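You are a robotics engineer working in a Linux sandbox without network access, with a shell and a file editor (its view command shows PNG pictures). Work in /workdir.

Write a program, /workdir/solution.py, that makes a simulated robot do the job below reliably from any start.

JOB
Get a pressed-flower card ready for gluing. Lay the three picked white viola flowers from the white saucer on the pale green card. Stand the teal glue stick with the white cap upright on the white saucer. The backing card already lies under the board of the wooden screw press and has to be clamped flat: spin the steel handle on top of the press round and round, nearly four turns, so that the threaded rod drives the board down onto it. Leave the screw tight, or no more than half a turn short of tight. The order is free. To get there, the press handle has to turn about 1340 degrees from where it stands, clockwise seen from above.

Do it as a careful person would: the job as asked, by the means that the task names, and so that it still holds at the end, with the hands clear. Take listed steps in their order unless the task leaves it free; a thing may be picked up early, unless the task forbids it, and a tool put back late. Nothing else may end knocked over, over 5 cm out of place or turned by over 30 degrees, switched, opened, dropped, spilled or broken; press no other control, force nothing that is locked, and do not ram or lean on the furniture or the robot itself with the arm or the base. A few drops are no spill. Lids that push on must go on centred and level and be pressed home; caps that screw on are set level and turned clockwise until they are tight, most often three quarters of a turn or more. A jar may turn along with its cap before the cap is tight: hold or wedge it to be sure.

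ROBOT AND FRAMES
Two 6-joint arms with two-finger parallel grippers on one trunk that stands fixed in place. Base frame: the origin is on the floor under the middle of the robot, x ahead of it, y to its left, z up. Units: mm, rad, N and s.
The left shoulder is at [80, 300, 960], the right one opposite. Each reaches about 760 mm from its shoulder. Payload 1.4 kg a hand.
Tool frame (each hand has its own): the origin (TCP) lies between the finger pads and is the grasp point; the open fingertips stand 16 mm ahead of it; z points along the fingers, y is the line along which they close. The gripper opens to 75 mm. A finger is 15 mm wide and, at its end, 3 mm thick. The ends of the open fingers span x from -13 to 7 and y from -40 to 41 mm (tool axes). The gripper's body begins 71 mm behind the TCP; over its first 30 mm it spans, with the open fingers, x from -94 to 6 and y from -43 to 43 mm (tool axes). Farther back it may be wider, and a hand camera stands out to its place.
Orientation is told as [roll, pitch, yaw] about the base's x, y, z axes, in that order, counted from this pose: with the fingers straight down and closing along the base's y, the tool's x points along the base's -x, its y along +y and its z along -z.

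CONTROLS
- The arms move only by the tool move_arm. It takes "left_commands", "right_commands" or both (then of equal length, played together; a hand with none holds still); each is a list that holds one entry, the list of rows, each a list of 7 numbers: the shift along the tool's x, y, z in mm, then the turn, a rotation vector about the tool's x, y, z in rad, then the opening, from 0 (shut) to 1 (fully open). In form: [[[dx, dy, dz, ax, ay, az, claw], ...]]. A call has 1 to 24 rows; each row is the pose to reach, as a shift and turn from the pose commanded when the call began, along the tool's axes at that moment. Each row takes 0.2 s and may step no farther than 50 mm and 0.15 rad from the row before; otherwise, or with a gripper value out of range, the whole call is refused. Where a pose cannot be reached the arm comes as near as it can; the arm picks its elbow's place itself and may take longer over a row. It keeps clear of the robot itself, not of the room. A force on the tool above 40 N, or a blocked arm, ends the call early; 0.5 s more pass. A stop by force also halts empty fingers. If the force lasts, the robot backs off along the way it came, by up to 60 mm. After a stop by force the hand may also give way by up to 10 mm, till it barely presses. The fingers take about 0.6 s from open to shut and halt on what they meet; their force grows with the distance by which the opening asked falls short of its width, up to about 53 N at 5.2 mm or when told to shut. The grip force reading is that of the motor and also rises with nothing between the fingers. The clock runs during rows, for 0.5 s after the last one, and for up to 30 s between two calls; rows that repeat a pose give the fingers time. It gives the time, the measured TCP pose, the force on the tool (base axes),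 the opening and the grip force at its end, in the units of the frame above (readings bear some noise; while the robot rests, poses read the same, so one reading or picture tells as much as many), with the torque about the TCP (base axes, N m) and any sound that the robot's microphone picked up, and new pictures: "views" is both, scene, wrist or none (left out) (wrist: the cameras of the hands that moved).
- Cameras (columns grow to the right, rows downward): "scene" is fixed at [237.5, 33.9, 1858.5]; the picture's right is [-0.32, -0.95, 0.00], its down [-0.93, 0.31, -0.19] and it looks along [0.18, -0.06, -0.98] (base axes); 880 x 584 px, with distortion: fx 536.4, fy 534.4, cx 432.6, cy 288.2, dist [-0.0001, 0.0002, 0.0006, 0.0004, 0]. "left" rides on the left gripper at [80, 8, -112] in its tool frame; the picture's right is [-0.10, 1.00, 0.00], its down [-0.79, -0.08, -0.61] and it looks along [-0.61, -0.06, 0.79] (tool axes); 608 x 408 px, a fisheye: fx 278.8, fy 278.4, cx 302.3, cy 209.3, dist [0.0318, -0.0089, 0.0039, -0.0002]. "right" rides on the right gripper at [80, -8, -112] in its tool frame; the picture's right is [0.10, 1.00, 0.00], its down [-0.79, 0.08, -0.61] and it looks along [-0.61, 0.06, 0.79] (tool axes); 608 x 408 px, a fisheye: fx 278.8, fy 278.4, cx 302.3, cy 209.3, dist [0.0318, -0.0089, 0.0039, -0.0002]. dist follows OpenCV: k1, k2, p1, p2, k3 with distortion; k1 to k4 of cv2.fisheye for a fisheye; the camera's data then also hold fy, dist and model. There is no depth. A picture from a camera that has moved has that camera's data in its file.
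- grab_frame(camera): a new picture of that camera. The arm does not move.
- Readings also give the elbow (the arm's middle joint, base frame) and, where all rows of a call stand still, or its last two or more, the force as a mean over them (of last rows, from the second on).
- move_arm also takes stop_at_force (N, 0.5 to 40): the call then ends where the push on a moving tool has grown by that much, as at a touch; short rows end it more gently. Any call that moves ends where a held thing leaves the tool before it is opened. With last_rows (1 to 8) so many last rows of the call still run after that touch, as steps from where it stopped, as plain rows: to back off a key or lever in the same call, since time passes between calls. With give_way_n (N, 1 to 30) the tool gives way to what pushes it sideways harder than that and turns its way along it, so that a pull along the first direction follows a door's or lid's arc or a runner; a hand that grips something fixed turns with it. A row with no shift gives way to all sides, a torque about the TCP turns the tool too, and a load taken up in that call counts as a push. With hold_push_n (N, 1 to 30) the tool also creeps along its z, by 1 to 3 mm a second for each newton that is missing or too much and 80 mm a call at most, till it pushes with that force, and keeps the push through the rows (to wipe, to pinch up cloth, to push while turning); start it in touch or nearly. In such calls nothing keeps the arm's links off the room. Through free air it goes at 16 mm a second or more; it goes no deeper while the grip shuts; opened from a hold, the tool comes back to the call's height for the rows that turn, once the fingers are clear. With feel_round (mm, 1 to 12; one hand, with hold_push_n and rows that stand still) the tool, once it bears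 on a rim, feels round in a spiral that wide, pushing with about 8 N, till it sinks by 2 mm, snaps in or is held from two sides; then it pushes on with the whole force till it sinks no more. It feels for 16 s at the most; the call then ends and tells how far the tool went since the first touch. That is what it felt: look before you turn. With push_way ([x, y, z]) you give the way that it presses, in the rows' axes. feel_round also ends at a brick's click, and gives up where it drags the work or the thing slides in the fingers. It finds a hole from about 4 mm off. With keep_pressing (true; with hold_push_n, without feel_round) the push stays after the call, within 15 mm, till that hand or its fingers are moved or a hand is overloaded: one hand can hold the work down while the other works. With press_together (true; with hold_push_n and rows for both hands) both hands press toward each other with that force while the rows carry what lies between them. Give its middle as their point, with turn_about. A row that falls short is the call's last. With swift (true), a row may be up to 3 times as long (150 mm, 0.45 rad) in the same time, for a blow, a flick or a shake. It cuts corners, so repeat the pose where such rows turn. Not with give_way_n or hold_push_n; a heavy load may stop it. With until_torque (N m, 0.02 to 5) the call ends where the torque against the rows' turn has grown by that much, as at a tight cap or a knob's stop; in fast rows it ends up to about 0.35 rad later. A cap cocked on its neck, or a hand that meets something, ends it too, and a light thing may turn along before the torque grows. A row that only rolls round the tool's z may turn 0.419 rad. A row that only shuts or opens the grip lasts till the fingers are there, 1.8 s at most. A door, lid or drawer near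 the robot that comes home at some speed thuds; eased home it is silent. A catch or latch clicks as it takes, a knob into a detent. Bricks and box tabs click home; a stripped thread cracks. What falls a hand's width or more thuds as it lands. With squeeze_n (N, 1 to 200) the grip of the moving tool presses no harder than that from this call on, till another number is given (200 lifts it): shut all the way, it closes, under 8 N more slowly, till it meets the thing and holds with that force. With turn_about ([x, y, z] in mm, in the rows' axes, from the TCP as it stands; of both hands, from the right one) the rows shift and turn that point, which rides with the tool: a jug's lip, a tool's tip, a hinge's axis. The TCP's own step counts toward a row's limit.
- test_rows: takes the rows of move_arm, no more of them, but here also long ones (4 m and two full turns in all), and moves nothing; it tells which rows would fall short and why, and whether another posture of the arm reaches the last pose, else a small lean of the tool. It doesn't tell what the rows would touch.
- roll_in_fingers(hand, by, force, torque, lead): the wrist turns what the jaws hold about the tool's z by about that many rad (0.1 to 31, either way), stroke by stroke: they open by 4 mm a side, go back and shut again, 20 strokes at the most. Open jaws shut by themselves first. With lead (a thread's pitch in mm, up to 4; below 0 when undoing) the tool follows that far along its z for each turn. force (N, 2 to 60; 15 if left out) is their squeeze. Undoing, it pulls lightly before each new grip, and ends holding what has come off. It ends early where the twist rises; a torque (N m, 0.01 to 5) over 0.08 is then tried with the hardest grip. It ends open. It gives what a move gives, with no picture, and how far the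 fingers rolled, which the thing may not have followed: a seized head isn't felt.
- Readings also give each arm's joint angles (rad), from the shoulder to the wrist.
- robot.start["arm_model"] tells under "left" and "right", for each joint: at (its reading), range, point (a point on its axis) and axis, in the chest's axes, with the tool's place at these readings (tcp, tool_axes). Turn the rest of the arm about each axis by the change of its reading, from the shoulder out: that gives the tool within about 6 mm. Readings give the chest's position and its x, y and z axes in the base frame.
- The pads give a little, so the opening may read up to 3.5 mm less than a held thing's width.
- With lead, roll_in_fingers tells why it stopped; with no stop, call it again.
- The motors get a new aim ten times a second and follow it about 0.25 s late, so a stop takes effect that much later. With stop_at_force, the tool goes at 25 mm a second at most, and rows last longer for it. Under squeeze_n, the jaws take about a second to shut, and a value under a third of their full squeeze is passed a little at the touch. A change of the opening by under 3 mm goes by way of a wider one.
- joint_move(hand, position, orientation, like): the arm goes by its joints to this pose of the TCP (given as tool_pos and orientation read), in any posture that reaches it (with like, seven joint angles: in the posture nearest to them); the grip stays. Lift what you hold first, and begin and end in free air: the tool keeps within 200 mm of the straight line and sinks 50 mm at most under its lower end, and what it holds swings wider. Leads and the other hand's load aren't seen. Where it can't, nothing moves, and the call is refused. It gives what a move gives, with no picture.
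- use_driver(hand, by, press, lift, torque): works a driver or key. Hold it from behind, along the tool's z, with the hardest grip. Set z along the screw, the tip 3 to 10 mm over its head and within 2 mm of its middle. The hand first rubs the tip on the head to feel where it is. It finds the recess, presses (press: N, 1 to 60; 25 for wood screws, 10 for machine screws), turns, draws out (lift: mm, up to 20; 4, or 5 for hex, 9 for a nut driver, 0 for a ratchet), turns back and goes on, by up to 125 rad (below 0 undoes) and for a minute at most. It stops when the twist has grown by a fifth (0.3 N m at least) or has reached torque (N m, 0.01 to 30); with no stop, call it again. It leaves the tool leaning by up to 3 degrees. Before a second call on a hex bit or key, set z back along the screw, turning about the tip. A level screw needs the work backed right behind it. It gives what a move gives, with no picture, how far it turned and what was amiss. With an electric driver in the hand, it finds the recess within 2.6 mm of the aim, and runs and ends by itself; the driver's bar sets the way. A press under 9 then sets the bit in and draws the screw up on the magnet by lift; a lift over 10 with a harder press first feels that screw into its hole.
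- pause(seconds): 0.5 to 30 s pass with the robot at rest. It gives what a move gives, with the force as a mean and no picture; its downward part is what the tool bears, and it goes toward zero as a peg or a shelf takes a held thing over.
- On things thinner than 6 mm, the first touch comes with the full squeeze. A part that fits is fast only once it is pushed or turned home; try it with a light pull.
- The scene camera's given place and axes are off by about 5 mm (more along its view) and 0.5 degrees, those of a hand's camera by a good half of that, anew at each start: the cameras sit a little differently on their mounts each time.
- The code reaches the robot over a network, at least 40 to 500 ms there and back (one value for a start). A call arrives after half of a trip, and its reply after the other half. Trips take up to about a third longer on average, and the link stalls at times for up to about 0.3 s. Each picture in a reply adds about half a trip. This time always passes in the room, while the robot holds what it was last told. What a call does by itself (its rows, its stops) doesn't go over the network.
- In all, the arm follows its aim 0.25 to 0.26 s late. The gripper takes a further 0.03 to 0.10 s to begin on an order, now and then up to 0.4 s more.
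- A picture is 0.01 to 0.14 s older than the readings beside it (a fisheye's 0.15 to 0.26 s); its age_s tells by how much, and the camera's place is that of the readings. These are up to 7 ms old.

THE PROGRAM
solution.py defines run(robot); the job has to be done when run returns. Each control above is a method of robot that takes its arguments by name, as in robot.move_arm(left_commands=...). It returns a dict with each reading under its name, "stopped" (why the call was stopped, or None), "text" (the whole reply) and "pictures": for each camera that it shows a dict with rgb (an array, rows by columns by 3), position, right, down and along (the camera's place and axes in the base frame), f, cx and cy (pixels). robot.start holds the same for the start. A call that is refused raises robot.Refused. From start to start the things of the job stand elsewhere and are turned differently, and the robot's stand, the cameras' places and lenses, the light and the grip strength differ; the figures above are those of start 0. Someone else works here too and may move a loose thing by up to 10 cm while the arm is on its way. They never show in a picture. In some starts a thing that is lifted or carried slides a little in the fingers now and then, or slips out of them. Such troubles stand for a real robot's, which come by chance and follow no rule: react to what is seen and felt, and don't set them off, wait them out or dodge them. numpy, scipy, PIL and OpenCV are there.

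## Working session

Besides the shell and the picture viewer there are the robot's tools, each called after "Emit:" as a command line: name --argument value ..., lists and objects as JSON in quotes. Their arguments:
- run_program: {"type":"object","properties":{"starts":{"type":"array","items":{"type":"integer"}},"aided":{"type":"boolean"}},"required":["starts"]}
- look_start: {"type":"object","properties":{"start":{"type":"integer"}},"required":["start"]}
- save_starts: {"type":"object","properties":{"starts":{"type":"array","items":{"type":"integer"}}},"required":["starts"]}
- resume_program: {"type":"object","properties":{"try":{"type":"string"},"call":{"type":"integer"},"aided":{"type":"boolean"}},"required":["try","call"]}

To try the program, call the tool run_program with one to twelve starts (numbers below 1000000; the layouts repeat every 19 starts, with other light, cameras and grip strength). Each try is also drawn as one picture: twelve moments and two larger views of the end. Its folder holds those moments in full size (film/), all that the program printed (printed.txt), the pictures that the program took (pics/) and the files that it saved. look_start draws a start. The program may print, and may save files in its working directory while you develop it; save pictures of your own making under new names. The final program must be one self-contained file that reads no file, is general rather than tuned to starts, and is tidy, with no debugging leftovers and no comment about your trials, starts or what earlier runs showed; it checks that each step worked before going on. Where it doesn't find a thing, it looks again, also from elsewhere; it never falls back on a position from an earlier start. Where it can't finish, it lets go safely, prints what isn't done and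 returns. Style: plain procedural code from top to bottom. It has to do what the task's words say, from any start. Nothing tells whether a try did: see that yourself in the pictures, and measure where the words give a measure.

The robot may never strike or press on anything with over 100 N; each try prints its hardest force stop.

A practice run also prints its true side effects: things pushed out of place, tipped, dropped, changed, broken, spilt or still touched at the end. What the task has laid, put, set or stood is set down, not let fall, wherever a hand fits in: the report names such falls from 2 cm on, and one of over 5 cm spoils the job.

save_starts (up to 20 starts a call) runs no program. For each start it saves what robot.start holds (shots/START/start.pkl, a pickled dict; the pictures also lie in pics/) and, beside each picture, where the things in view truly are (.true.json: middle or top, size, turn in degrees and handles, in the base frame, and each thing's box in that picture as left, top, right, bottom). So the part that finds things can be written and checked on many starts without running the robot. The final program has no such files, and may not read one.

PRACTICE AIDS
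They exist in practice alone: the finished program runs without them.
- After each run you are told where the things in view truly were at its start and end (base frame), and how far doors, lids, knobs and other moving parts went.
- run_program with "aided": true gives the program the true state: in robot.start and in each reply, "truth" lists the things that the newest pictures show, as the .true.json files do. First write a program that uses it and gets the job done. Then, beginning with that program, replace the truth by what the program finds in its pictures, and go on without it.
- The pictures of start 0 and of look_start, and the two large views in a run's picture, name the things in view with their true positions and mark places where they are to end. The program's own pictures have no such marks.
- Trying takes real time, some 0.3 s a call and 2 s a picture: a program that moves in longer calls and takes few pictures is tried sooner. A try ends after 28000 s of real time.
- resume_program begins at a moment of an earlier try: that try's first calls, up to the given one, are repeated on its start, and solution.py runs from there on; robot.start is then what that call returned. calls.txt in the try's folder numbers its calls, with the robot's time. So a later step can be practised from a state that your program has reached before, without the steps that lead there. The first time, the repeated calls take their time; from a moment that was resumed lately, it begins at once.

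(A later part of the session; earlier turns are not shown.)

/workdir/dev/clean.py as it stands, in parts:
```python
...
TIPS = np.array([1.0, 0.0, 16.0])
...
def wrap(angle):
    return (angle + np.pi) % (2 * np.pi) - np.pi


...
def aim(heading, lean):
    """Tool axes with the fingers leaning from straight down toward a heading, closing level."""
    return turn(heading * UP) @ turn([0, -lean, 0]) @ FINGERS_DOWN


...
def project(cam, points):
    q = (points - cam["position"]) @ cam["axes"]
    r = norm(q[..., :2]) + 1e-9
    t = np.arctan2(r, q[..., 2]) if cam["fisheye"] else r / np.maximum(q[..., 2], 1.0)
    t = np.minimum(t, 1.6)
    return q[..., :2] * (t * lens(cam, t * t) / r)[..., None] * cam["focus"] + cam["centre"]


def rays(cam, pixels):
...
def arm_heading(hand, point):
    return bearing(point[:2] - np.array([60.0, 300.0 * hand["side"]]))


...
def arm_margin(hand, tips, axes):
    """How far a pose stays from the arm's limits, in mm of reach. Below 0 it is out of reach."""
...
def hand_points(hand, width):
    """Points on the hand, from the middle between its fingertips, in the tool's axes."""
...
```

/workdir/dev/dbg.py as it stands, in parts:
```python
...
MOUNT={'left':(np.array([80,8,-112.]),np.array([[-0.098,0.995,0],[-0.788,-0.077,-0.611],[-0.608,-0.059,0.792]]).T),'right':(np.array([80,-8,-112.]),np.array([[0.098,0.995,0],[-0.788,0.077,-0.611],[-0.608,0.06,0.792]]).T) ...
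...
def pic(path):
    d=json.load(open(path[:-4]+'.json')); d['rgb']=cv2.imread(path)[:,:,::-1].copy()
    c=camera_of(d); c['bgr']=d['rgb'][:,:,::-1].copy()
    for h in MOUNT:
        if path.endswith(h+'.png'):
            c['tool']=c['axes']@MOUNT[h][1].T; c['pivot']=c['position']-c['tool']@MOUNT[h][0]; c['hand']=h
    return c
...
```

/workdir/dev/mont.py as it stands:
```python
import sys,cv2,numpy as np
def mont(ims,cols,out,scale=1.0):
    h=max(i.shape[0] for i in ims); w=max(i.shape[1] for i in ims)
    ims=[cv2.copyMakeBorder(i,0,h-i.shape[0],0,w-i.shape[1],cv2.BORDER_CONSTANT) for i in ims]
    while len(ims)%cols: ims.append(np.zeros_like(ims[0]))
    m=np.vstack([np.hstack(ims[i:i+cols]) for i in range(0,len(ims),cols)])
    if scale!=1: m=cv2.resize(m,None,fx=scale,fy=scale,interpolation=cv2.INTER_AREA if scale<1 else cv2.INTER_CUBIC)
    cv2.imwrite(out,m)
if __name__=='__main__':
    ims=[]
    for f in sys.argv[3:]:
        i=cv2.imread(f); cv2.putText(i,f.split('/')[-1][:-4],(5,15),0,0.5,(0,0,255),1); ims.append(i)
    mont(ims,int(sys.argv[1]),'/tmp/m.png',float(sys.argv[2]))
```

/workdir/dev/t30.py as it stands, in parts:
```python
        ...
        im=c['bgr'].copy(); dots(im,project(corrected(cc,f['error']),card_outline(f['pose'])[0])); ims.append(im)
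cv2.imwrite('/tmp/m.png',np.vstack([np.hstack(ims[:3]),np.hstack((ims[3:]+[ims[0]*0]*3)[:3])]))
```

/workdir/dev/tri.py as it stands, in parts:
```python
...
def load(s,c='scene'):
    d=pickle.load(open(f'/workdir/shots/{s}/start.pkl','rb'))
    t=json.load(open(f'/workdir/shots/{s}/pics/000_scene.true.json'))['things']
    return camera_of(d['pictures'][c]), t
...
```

```bash
cd /workdir/dev; cat > t33.py <<'EOF'
exec(open('dbg.py').read())
import re,collections
out=pickle.load(open('../runs/014_start0/probe.pkl','rb'))
hand=dict(side=1,error=np.zeros(3))
rows=[]
for tips,h,lean,text in out:
    kind='ok' if 'every row' in text else re.search(r'\(row \d+: ([a-z0-9\' ]*)',text).group(1) if '(row' in text else text[:40]
    last = kind!='ok' and re.search(r'row [\d, ]*5 \(',text) is not None
    axes=aim(h,lean); pts=tips+hand_points(hand,60)@axes.T
    rows.append((kind,last,arm_margin(hand,tips,axes),pts,tips,h,lean,text))
print(collections.Counter((r[0],r[1],r[2]>3) for r in rows))
import matplotlib; matplotlib.use('Agg'); import matplotlib.pyplot as plt
fig,ax=plt.subplots(1,3,figsize=(16,6))
for r in rows:
    if r[0]=='ok' or 'body' in r[0] and r[1]:
        p=r[3][np.argmin(r[3][:,0])]
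        c='g.' if r[0]=='ok' else 'rx'
        ax[0].plot(p[0],p[1],c); ax[1].plot(p[0],p[2],c)
        place=r[4]-aim(r[5],r[6])@TIPS; w=place-aim(r[5],r[6])@[43.8,0,166.5]; ax[2].plot(w[0],w[1],c)
plt.savefig('/tmp/m.png',dpi=80)
for r in rows:
    if r[2]>3 and r[0]!='ok' and 'body' not in r[0]: print(r[4].round(),round(np.degrees(wrap(r[5]-arm_heading(hand,r[4])))),round(r[6],2),round(r[2]),r[7][28:150])
EOF
python3 t33.py | cut -c1-220 | head -30
```

```text
Counter({('ok', False, np.True_): 672, ("the arm would meet the robot's body", True, np.True_): 82, ('joint 6 at its end ', True, np.True_): 43, ('joint 4 at its end ', True, np.True_): 36, ('ok', False, np.False_): 26, Traceback (most recent call last):
  File "/workdir/dev/t33.py", line 12, in <module>
    import matplotlib; matplotlib.use('Agg'); import matplotlib.pyplot as plt
    ^^^^^^^^^^^^^^^^^
ModuleNotFoundError: No module named 'matplotlib'
```

View /tmp/m.png

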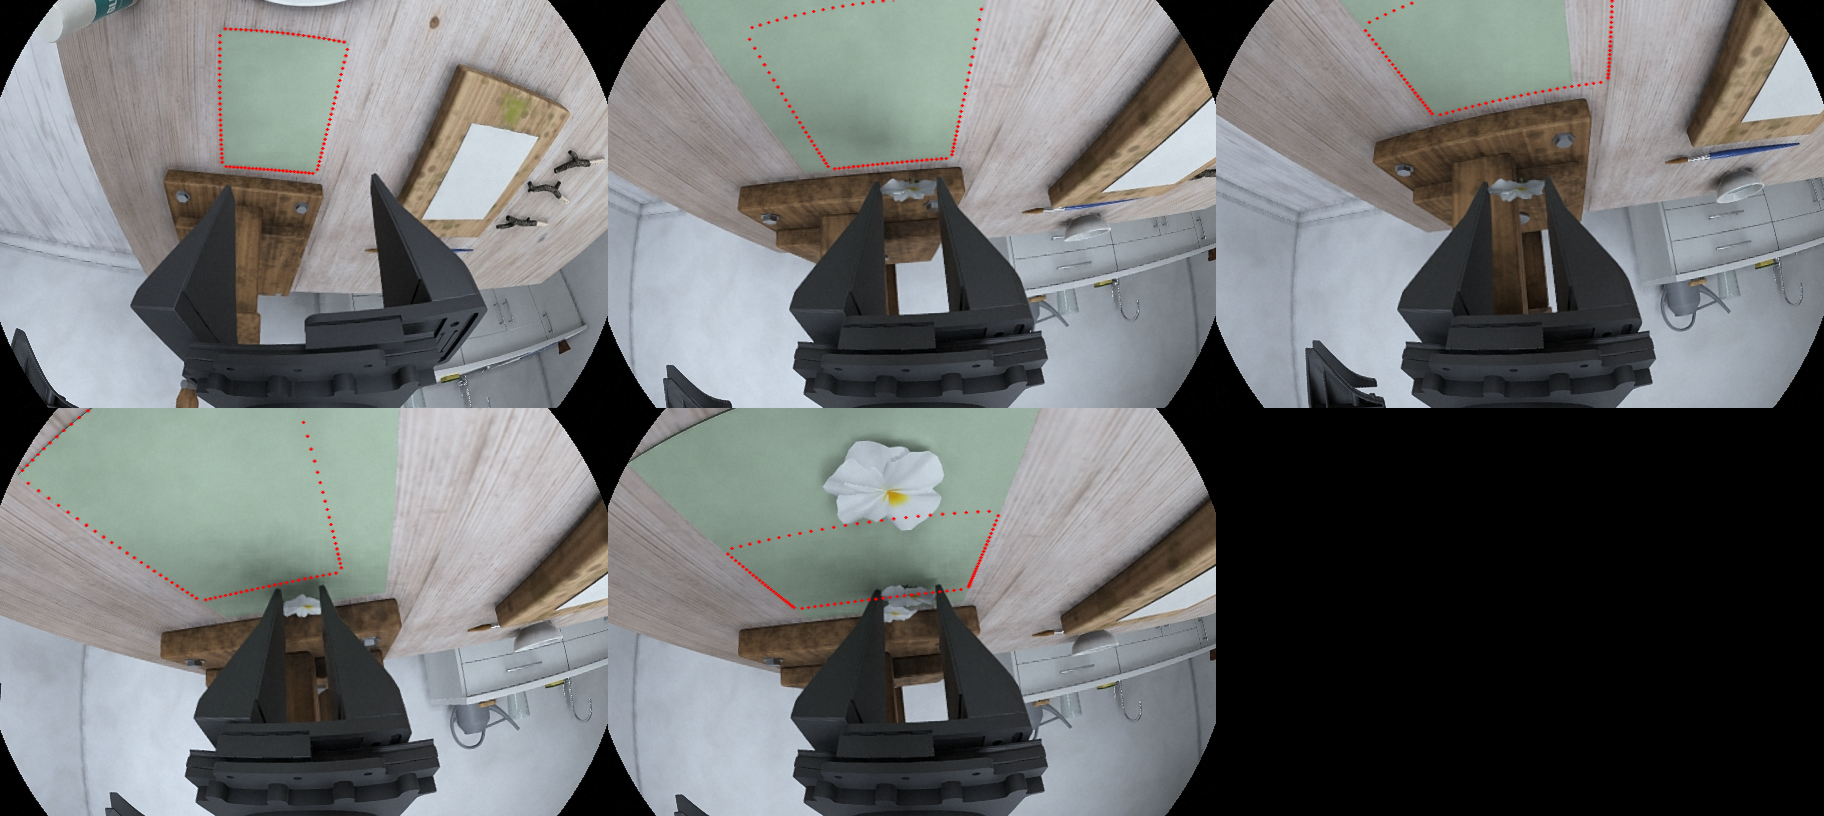

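```bash
cd /workdir/dev; python3 - <<'EOF'
s=open('t33.py').read()
a=s.index('import matplotlib'); b=s.index('for r in rows:\n    if r[2]>3')
s=s[:a]+'''im=np.full((620,1500,3),255,np.uint8)
def pl(k,x,y,c): cv2.circle(im,(int(k*500+x*1.1),int(600-y)),2,c,-1)
for k in range(3):
    for g in range(0,450,50): cv2.line(im,(int(k*500+g*1.1),0),(int(k*500+g*1.1),620),(220,220,220)); cv2.putText(im,str(g),(int(k*500+g*1.1),615),0,0.35,(0,0,0))
for g in range(0,600,100): cv2.line(im,(0,600-g),(1500,600-g),(220,220,220))
for r in rows:
    if r[0]=='ok' or 'body' in r[0] and r[1]:
        p=r[3][np.argmin(r[3][:,0])]
        c=(0,160,0) if r[0]=='ok' else (0,0,255)
        pl(0,p[0],p[1]+200,c); pl(1,p[0],(p[2]-700)*1.5,c)
        place=r[4]-aim(r[5],r[6])@TIPS; w=place-aim(r[5],r[6])@[43.8,0,166.5]; pl(2,w[0],w[1]+200,c)
cv2.imwrite('/tmp/m.png',im)
'''+s[b:]
open('t33.py','w').write(s)
EOF
python3 t33.py | cut -c1-150 | sort -k5 | awk 'NR%3==0' | head -30
```

```text
[288.  -2. 780.] -105 -0.04 35 row 4, 5 (row 4: joint 6 at its end (1 is at the shoulder); short by 7.0 mm and 0.332 rad; another posture of the arm r
[310. -17. 791.] -99 -0.22 53 row 4, 5 (row 4: joint 6 at its end (1 is at the shoulder); short by 3.0 mm and 0.14 rad; another posture of the arm rea
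[254.  -2. 767.] -99 -0.4 65 row 4, 5 (row 4: joint 6 at its end (1 is at the shoulder); short by 5.0 mm and 0.192 rad; no clear posture reaches the l
[216.  -1. 772.] 72 -0.51 53 row 4 (row 4: joint 4 at its end (1 is at the shoulder); short by 5.0 mm and 0.087 rad; another posture of the arm reache
[226. -28. 781.] 55 -0.57 15 row 4, 5 (row 4: joint 4 at its end (1 is at the shoulder); short by 10.0 mm and 0.175 rad; another posture of the arm re
[230. 265. 773.] 2 -0.59 50 row 4, 5 (row 4: joint 4 at its end (1 is at the shoulder); short by 13.0 mm and 0.192 rad; another posture of the arm rea
[203.  92. 790.] 72 -0.62 57 row 4 (row 4: joint 4 at its end (1 is at the shoulder); short by 9.0 mm and 0.227 rad; another posture of the arm reache
[204.  -8. 806.] 53 -0.63 10 row 4, 5 (row 4: joint 4 at its end (1 is at the shoulder); short by 8.0 mm and 0.262 rad; another posture of the arm rea
[243. 151. 795.] 35 -0.65 29 row 4, 5 (row 4: joint 4 at its end (1 is at the shoulder); short by 13.0 mm and 0.279 rad; another posture of the arm re
[366. -20. 780.] 78 -0.67 5 row 4, 5 (row 4: joint 4 at its end (1 is at the shoulder); short by 9.0 mm and 0.209 rad; another posture of the arm reac
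[331. 129. 818.] 63 -0.7 18 row 4, 5 (row 4: joint 4 at its end (1 is at the shoulder); short by 4.0 mm and 0.314 rad; another posture of the arm reac
[265. 133. 789.] 67 -0.72 42 row 4, 5 (row 4: joint 4 at its end (1 is at the shoulder); short by 11.0 mm and 0.314 rad; another posture of the arm re
[231. 259. 814.] 14 -0.74 25 row 4, 5 (row 4: joint 4 at its end (1 is at the shoulder); short by 9.0 mm and 0.401 rad; another posture of the arm rea
[398. 105. 805.] 77 -0.78 12 row 4 (row 4: joint 4 at its end (1 is at the shoulder); short by 5.0 mm and 0.244 rad; another posture of the arm reache
[310. 276. 799.] 26 -0.79 5 row 4, 5 (row 4: joint 4 at its end (1 is at the shoulder); short by 13.0 mm and 0.419 rad; another posture of the arm rea
[295. 253. 816.] 52 -0.8 20 row 4, 5 (row 4: joint 4 at its end (1 is at the shoulder); short by 6.0 mm and 0.436 rad; another posture of the arm reac
[240. 192. 816.] -37 -0.82 16 row 4, 5 (row 4: joint 4 at its end (1 is at the shoulder); short by 7.0 mm and 0.524 rad; another posture of the arm re
[197. -10. 783.] -88 -0.85 49 row 4, 5 (row 4: joint 6 at its end (1 is at the shoulder); short by 3.0 mm and 0.14 rad; no clear posture reaches the l
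[201.  -1. 805.] -87 -0.89 38 row 4, 5 (row 4: joint 6 at its end (1 is at the shoulder); short by 1.0 mm and 0.087 rad; no clear posture reaches the 
[315.  35. 820.] -103 0.03 36 row 4, 5 (row 4: joint 6 at its end (1 is at the shoulder); short by 2.0 mm and 0.192 rad; another posture of the arm re
[280.  64. 786.] -100 0.04 42 row 4, 5 (row 4: joint 6 at its end (1 is at the shoulder); short by 4.0 mm and 0.157 rad; another posture of the arm re
[242. -29. 772.] -81 0.18 66 row 4, 5 (row 4: joint 6 at its end (1 is at the shoulder); short by 4.0 mm and 0.14 rad; no clear posture reaches the la
[220. 135. 785.] -100 0.28 26 row 4, 5 (row 4: joint 6 at its end (1 is at the shoulder); short by 5.0 mm and 0.244 rad; no clear posture reaches the 
[291.  72. 775.] -94 0.33 35 row 4, 5 (row 4: joint 6 at its end (1 is at the shoulder); short by 5.0 mm and 0.14 rad; another posture of the arm reac
[215.  14. 793.] -85 0.61 34 row 4, 5 (row 4: joint 6 at its end (1 is at the shoulder); short by 8.0 mm and 0.419 rad; another posture of the arm rea
[359.  54. 798.] -83 0.74 34 row 4, 5 (row 4: joint 6 at its end (1 is at the shoulder); short by 2.0 mm and 0.105 rad; another posture of the arm rea
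[228.  76. 805.] -81 0.85 15 row 4, 5 (row 4: joint 6 at its end (1 is at the shoulder); short by 5.0 mm and 0.349 rad; another posture of the arm rea
[215. -31. 816.] -52 0.96 42 row 4, 5 (row 4: joint 6 at its end (1 is at the shoulder); short by 2.0 mm and 0.157 rad; another posture of the arm rea
[419.  78. 796.] -77 1.03 28 row 4 (row 4: joint 6 at its end (1 is at the shoulder); short by 3.0 mm and 0.07 rad; another posture of the arm reaches
[384.  89. 773.] -72 1.15 16 row 4, 5 (row 4: joint 6 at its end (1 is at the shoulder); short by 4.0 mm and 0.105 rad; another posture of the arm rea
```

View /tmp/m.png

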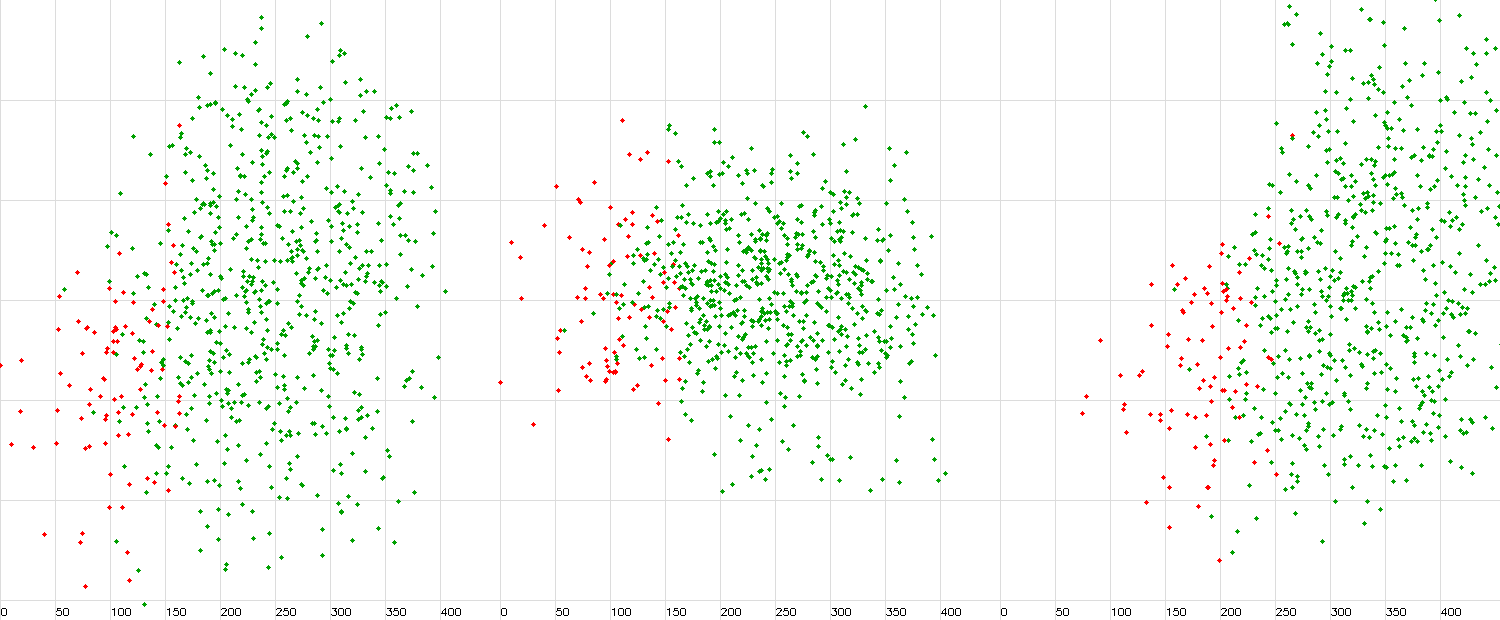

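```bash
cd /workdir/dev; cat > t34.py <<'EOF'
exec(open('dbg.py').read())
import re
out=pickle.load(open('../runs/014_start0/probe.pkl','rb'))
hand=dict(side=1,error=np.zeros(3))
P=[];Y=[];I=[]
for tips,h,lean,text in out:
    ok='every row' in text; body='body' in text and re.search(r'short: row 5 \(',text)
    if ok or body:
        P.append(tips+hand_points(hand,60)@aim(h,lean).T); Y.append(not ok); I.append((tips.round(),round(np.degrees(h)),round(lean,2),text[28:110]))
P=np.array(P);Y=np.array(Y); print(len(Y),Y.sum())
best=[]
for X in range(120,200,5):
  for z0 in range(760,960,10):
    for z1 in range(z0+10,1060,10):
        hit=((P[...,0]<X)&(P[...,2]>z0)&(P[...,2]<z1)).any(1)
        best.append((3*(Y&~hit).sum()+(hit&~Y).sum(),(Y&~hit).sum(),(hit&~Y).sum(),X,z0,z1))
print(sorted(best)[:8])
_,_,_,X,z0,z1=sorted(best)[0]
hit=((P[...,0]<X)&(P[...,2]>z0)&(P[...,2]<z1)).any(1)
for i in np.nonzero(hit!=Y)[0][:25]: print(Y[i],I[i],P[i][np.argmin(P[i][:,0])])
EOF
python3 t34.py | cut -c1-220
```

```text
787 89
[(np.int64(36), np.int64(3), np.int64(27), 165, 760, 890), (np.int64(36), np.int64(3), np.int64(27), 165, 770, 890), (np.int64(36), np.int64(3), np.int64(27), 165, 780, 890), (np.int64(36), np.int64(3), np.int64(27), 165
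True (array([206., 224., 774.]), -55, -0.22, "row 5 (row 5: the arm would meet the robot's body; short by 7.0 mm and 0.0 rad; no") [162.9 274.2 907.5]
False (array([259.,  95., 791.]), 19, 0.48, '') [111.   65.7 875.4]
False (array([209., -18., 770.]), 8, 0.21, '') [ 85.4 -12.5 891. ]
False (array([245., 152., 794.]), -51, 0.35, '') [153.7 253.7 897.8]
False (array([240., 139., 809.]), -8, 0.41, '') [ 97.5 154.  904.1]
False (array([287.,  58., 767.]), 50, 0.72, '') [159.7 -25.6 926.3]
False (array([281., 242., 774.]), -120, -0.69, '') [127.   59.7 861.2]
False (array([320.,   0., 765.]), 15, 1.06, '') [124.3  -7.9 866.9]
False (array([297., 116., 817.]), -17, 0.57, '') [145.6 156.3 887.8]
False (array([329.,  77., 794.]), -148, -0.62, '') [112.4  -7.9 897. ]
True (array([245., 172., 777.]), -102, -0.32, "row 5 (row 5: the arm would meet the robot's body; short by 4.0 mm and 0.0 rad; no") [161.8  -1.5 943. ]
False (array([298., -33., 778.]), -130, -0.52, '') [ 125.9 -170.1  904.1]
False (array([279.,   7., 794.]), -6, 0.45, '') [132.5  15.7 882.6]
False (array([211., 108., 801.]), -3, 0.52, '') [ 58.3 110.9 879.4]
False (array([356.,  -5., 791.]), -148, -0.7, '') [132.8 -92.9 874.2]
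False (array([338., 251., 780.]), 44, 1.14, '') [164.3 145.6 865.1]
False (array([270., 211., 783.]), 5, 0.17, '') [151.8 223.5 908.5]
False (array([238., 194., 808.]), 59, 0.5, '') [141.9  75.4 889. ]
False (array([301.,  43., 779.]), -138, -0.49, '') [113.2 -66.4 910.6]
False (array([223.,  13., 813.]), -66, 0.32, '') [ 153.7   60.6 1016.4]
False (array([214., 103., 772.]), 46, 0.04, '') [130.4  48.  912.3]
False (array([309.,   3., 816.]), -134, -0.86, '') [ 105.7 -142.   862.2]
False (array([363.,  57., 795.]), -145, -0.75, '') [142.7 -45.7 867.1]
False (array([217., 144., 773.]), 1, 0.13, '') [106.3 164.1 904. ]
False (array([249.,  69., 815.]), 50, 0.51, '') [134.6 -31.8 895.5]
```

```bash
cd /workdir/runs; ls 012_start3/pics/*left.png | sed -n 13,22p | xargs -n1 basename | tr '\n' ' '; python3 ../dev/mont.py 2 1.3 $(ls 012_start3/pics/*left.png | sed -n '16p;18p') $(ls 012_start1/pics/*left.png | sed -n '9p') $(ls 012_start0/pics/*left.png | sed -n '10p')
```

```text
083_left.png 087_left.png 097_left.png 101_left.png 108_left.png 112_left.png 119_left.png 123_left.png 131_left.png 133_left.png 
```

View /tmp/m.png

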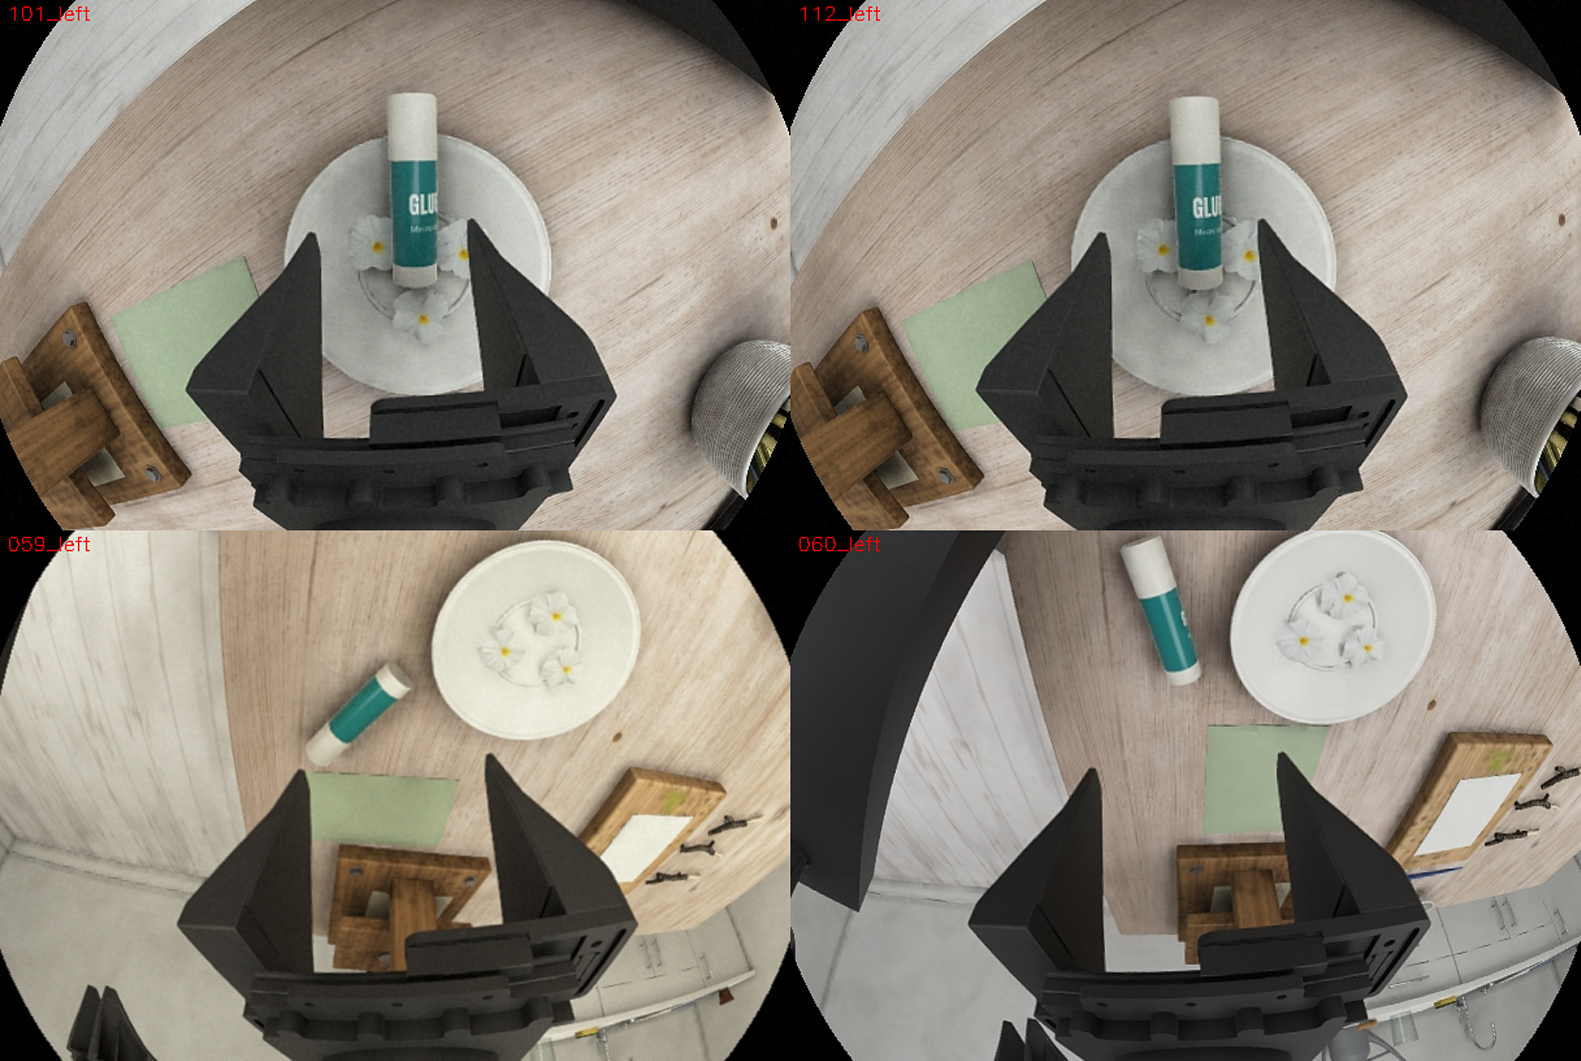

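```bash
cd /workdir/runs/013_start443; ls pics/*left.png | sed -n 21,30p | xargs -n1 basename | tr '\n' ' '; ls film; python3 - <<'EOF'
import cv2,glob
f=sorted(glob.glob('film/*'))
print(f)
L=sorted(glob.glob('pics/*left.png'))
a=cv2.imread([x for x in f if '386' in x or '08' in x][0]); print(a.shape)
a=cv2.resize(a[60:400,300:800],None,fx=1.8,fy=1.8,interpolation=cv2.INTER_CUBIC)
b=cv2.resize(cv2.imread(L[22]),None,fx=1.5,fy=1.5)
import numpy as np
cv2.imwrite('/tmp/m.png',np.hstack([a[:612],b[:612]]))
EOF
```

```text
230_left.png 237_left.png 239_left.png 242_left.png 259_left.png 261_left.png 264_left.png 269_left.png 275_left.png 277_left.png 00_0s.png
01_21s.png
02_61s.png
03_87s.png
04_118s.png
05_178s.png
06_222s.png
07_313s.png
08_386s.png
09_477s.png
10_654s.png
11_705s.png
['film/00_0s.png', 'film/01_21s.png', 'film/02_61s.png', 'film/03_87s.png', 'film/04_118s.png', 'film/05_178s.png', 'film/06_222s.png', 'film/07_313s.png', 'film/08_386s.png', 'film/09_477s.png', 'film/10_654s.png', 'film/11_705s.png']
(400, 640, 3)
```

View /tmp/m.png

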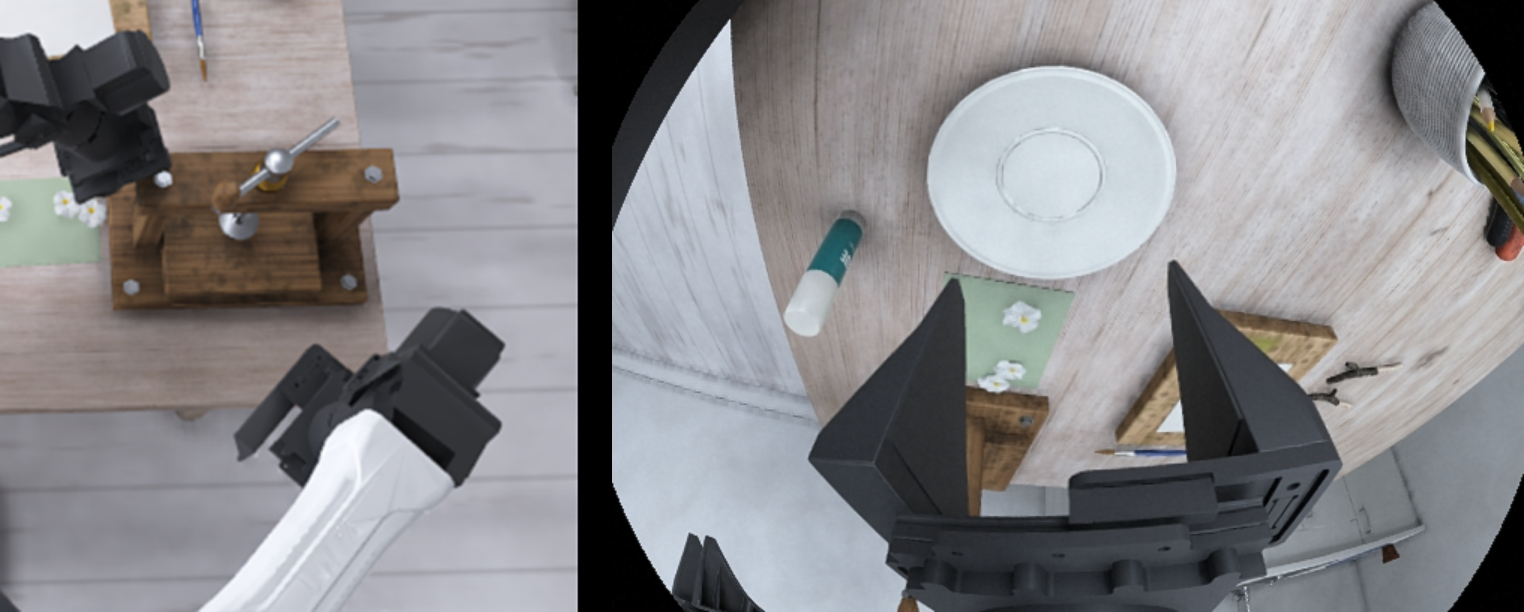

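```bash
cd /workdir/runs/013_start443; python3 - <<'EOF'
import cv2,numpy as np
ims=[]
for n in (114,137):
    a=cv2.imread('pics/%d_left.png'%n)[150:408,100:520].astype(np.float32)
    a=np.clip((a/255)**0.55*300,0,255).astype(np.uint8)
    a=cv2.resize(a,None,fx=3,fy=3,interpolation=cv2.INTER_CUBIC)
    for x in range(100,520,20): cv2.line(a,((x-100)*3,0),((x-100)*3,6),(0,0,255)); cv2.putText(a,str(x),((x-100)*3,18),0,0.35,(0,0,255))
    for y in range(160,408,20): cv2.line(a,(0,(y-150)*3),(6,(y-150)*3),(0,0,255)); cv2.putText(a,str(y),(8,(y-150)*3+4),0,0.35,(0,0,255))
    ims.append(a)
cv2.imwrite('/tmp/m.png',np.vstack(ims))
EOF
```

```text
(no output)
```

View /tmp/m.png

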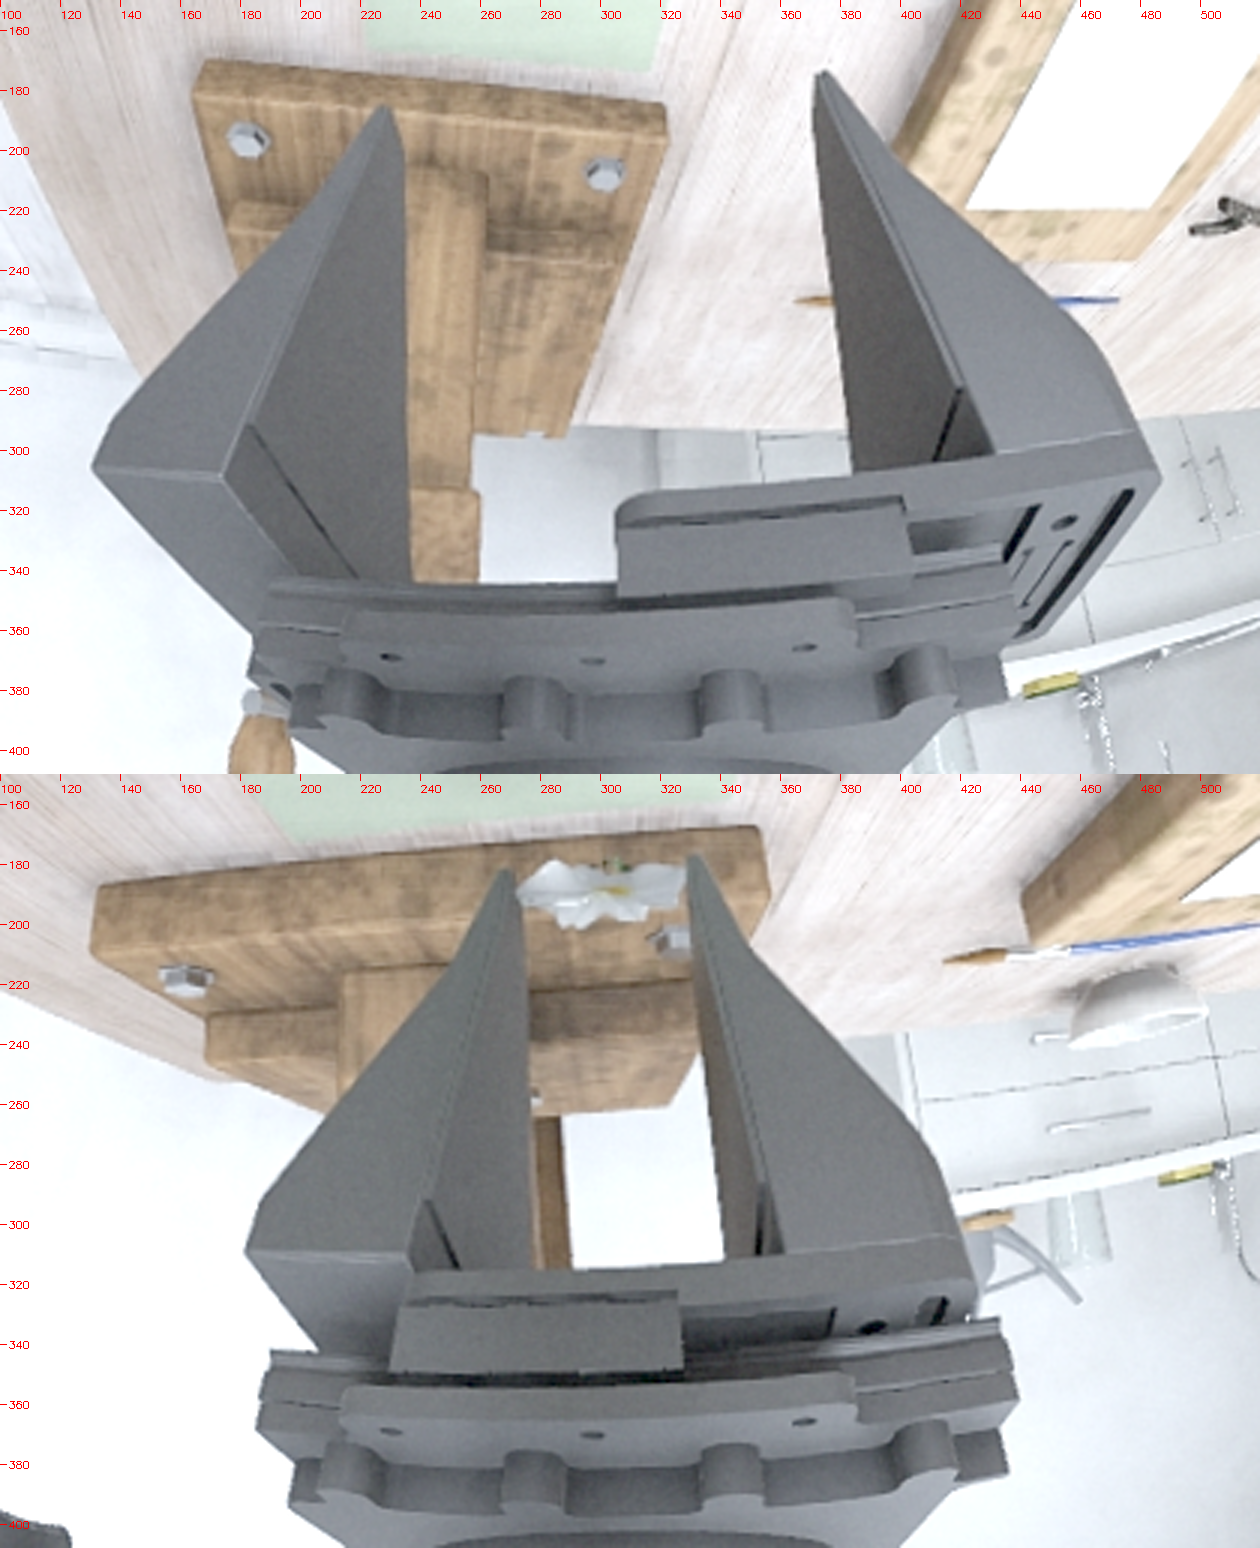

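```bash
cd /workdir/dev; cat > t35.py <<'EOF'
exec(open('dbg.py').read())
c=pic('../runs/013_start443/pics/114_left.png')
cam=dict(c,position=MOUNT['left'][0]+[0.945,1.159,2.313],axes=MOUNT['left'][1])
for name,a,b,side in (('tipL',(228,185),(268.5,181.5),-1),('outer knee L',(131,305),(181.5,308.5),-1),('inner knee L',(174,308.5),(236,311.5),-1),('pad end L',(183,291),(242.5,291.5),-1),('outer knee2 L',(137,289),(186.5,292),-1),('rack end',(305.5,320),(233,320),1),('R corner',(486,310),(425,322),1)):
    f=least_squares(lambda p: np.r_[project(cam,p)-a,project(cam,p-[0,side*22.65,0])-b],np.array([0,0,-30.]))
    print(name,f.x,f.fun)
# far edge of the left finger's inner face lies in the plane y=-37.5
for px in ((234,198),(235,220),(235.5,260),(236.5,300),(237,342)):
    w=rays(cam,np.array(px,float)); print('edge',cam['position']+w*(-37.5-cam['position'][1])/w[1])
for px in ((228,190),(215,220),(197,258),(183,291)):
    w=rays(cam,np.array(px,float)); print('near edge',cam['position']+w*(-37.5-cam['position'][1])/w[1])
EOF
python3 t35.py; python3 - <<'EOF'
import pickle
d=pickle.load(open('/workdir/shots/0/start.pkl','rb'))
print(d['arm_model']['left'])
EOF
```

```text
tipL [  5.  -39.   15.9] [ 0.   0.2 -0.  -0.2]
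outer knee L [  5.  -63.  -61.6] [-0.   0.2  0.  -0.2]
inner knee L [  6.9 -41.9 -63.4] [-0.   0.8 -0.  -0.7]
pad end L [  6.3 -41.1 -55.2] [-0.   0.3 -0.  -0.3]
outer knee2 L [  5.7 -62.7 -54.7] [-0.   0.7  0.  -0.7]
rack end [  6.5   2.8 -66.8] [-0.  -0.7 -0.   0.7]
R corner [  2.7  62.4 -70.1] [ 0.   0.1 -0.  -0.1]
edge [ -3.6 -37.5  15.7]
edge [-12.6 -37.5   7.2]
edge [-26.2 -37.5 -10.4]
edge [-38.9 -37.5 -27.9]
edge [-49.9 -37.5 -47.4]
near edge [  5.5 -37.5  10.3]
near edge [  7.  -37.5 -16.2]
near edge [ 10.  -37.5 -42.3]
near edge [ 11.6 -37.5 -58.9]
{'at': [-0.0014, 0.4667, 0.0, 1.62717, 1.04598, 1.56957, -0.00419], 'range': [[-2.58309, 3.01942], [-1.53589, 2.05949], [0.0, 0.0], [0.03491, 3.05433], [-1.53589, 1.53589], [0.03491, 3.10669], [-2.05949, 2.05949]], 'point': [[60.0, 300.0, -40.9], [80.0, 300.0, 0.0], [80.0, 300.0, 0.0], [198.8, 300.2, 235.8], [441.0, 300.5, 165.4], [480.6, 300.6, 91.5], [441.2, 300.5, 56.1]], 'axis': [[0.0, 0.0, -1.0], [-0.0015, 1.0, 0.0], [0.0, 0.0, 0.0], [-0.0015, 1.0, 0.0], [-0.0015, 1.0, 0.0], [1.0, 0.0015, 0.0018], [-0.0018, 0.0012, 1.0]], 'slides': [False, False, False, False, False, False, False], 'tcp': [397.4, 300.5, -75.0], 'tool_axes': [[-1.0, 0.0026, -0.0018], [0.0026, 1.0, -0.0012], [0.0018, -0.0012, -1.0]]}
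```

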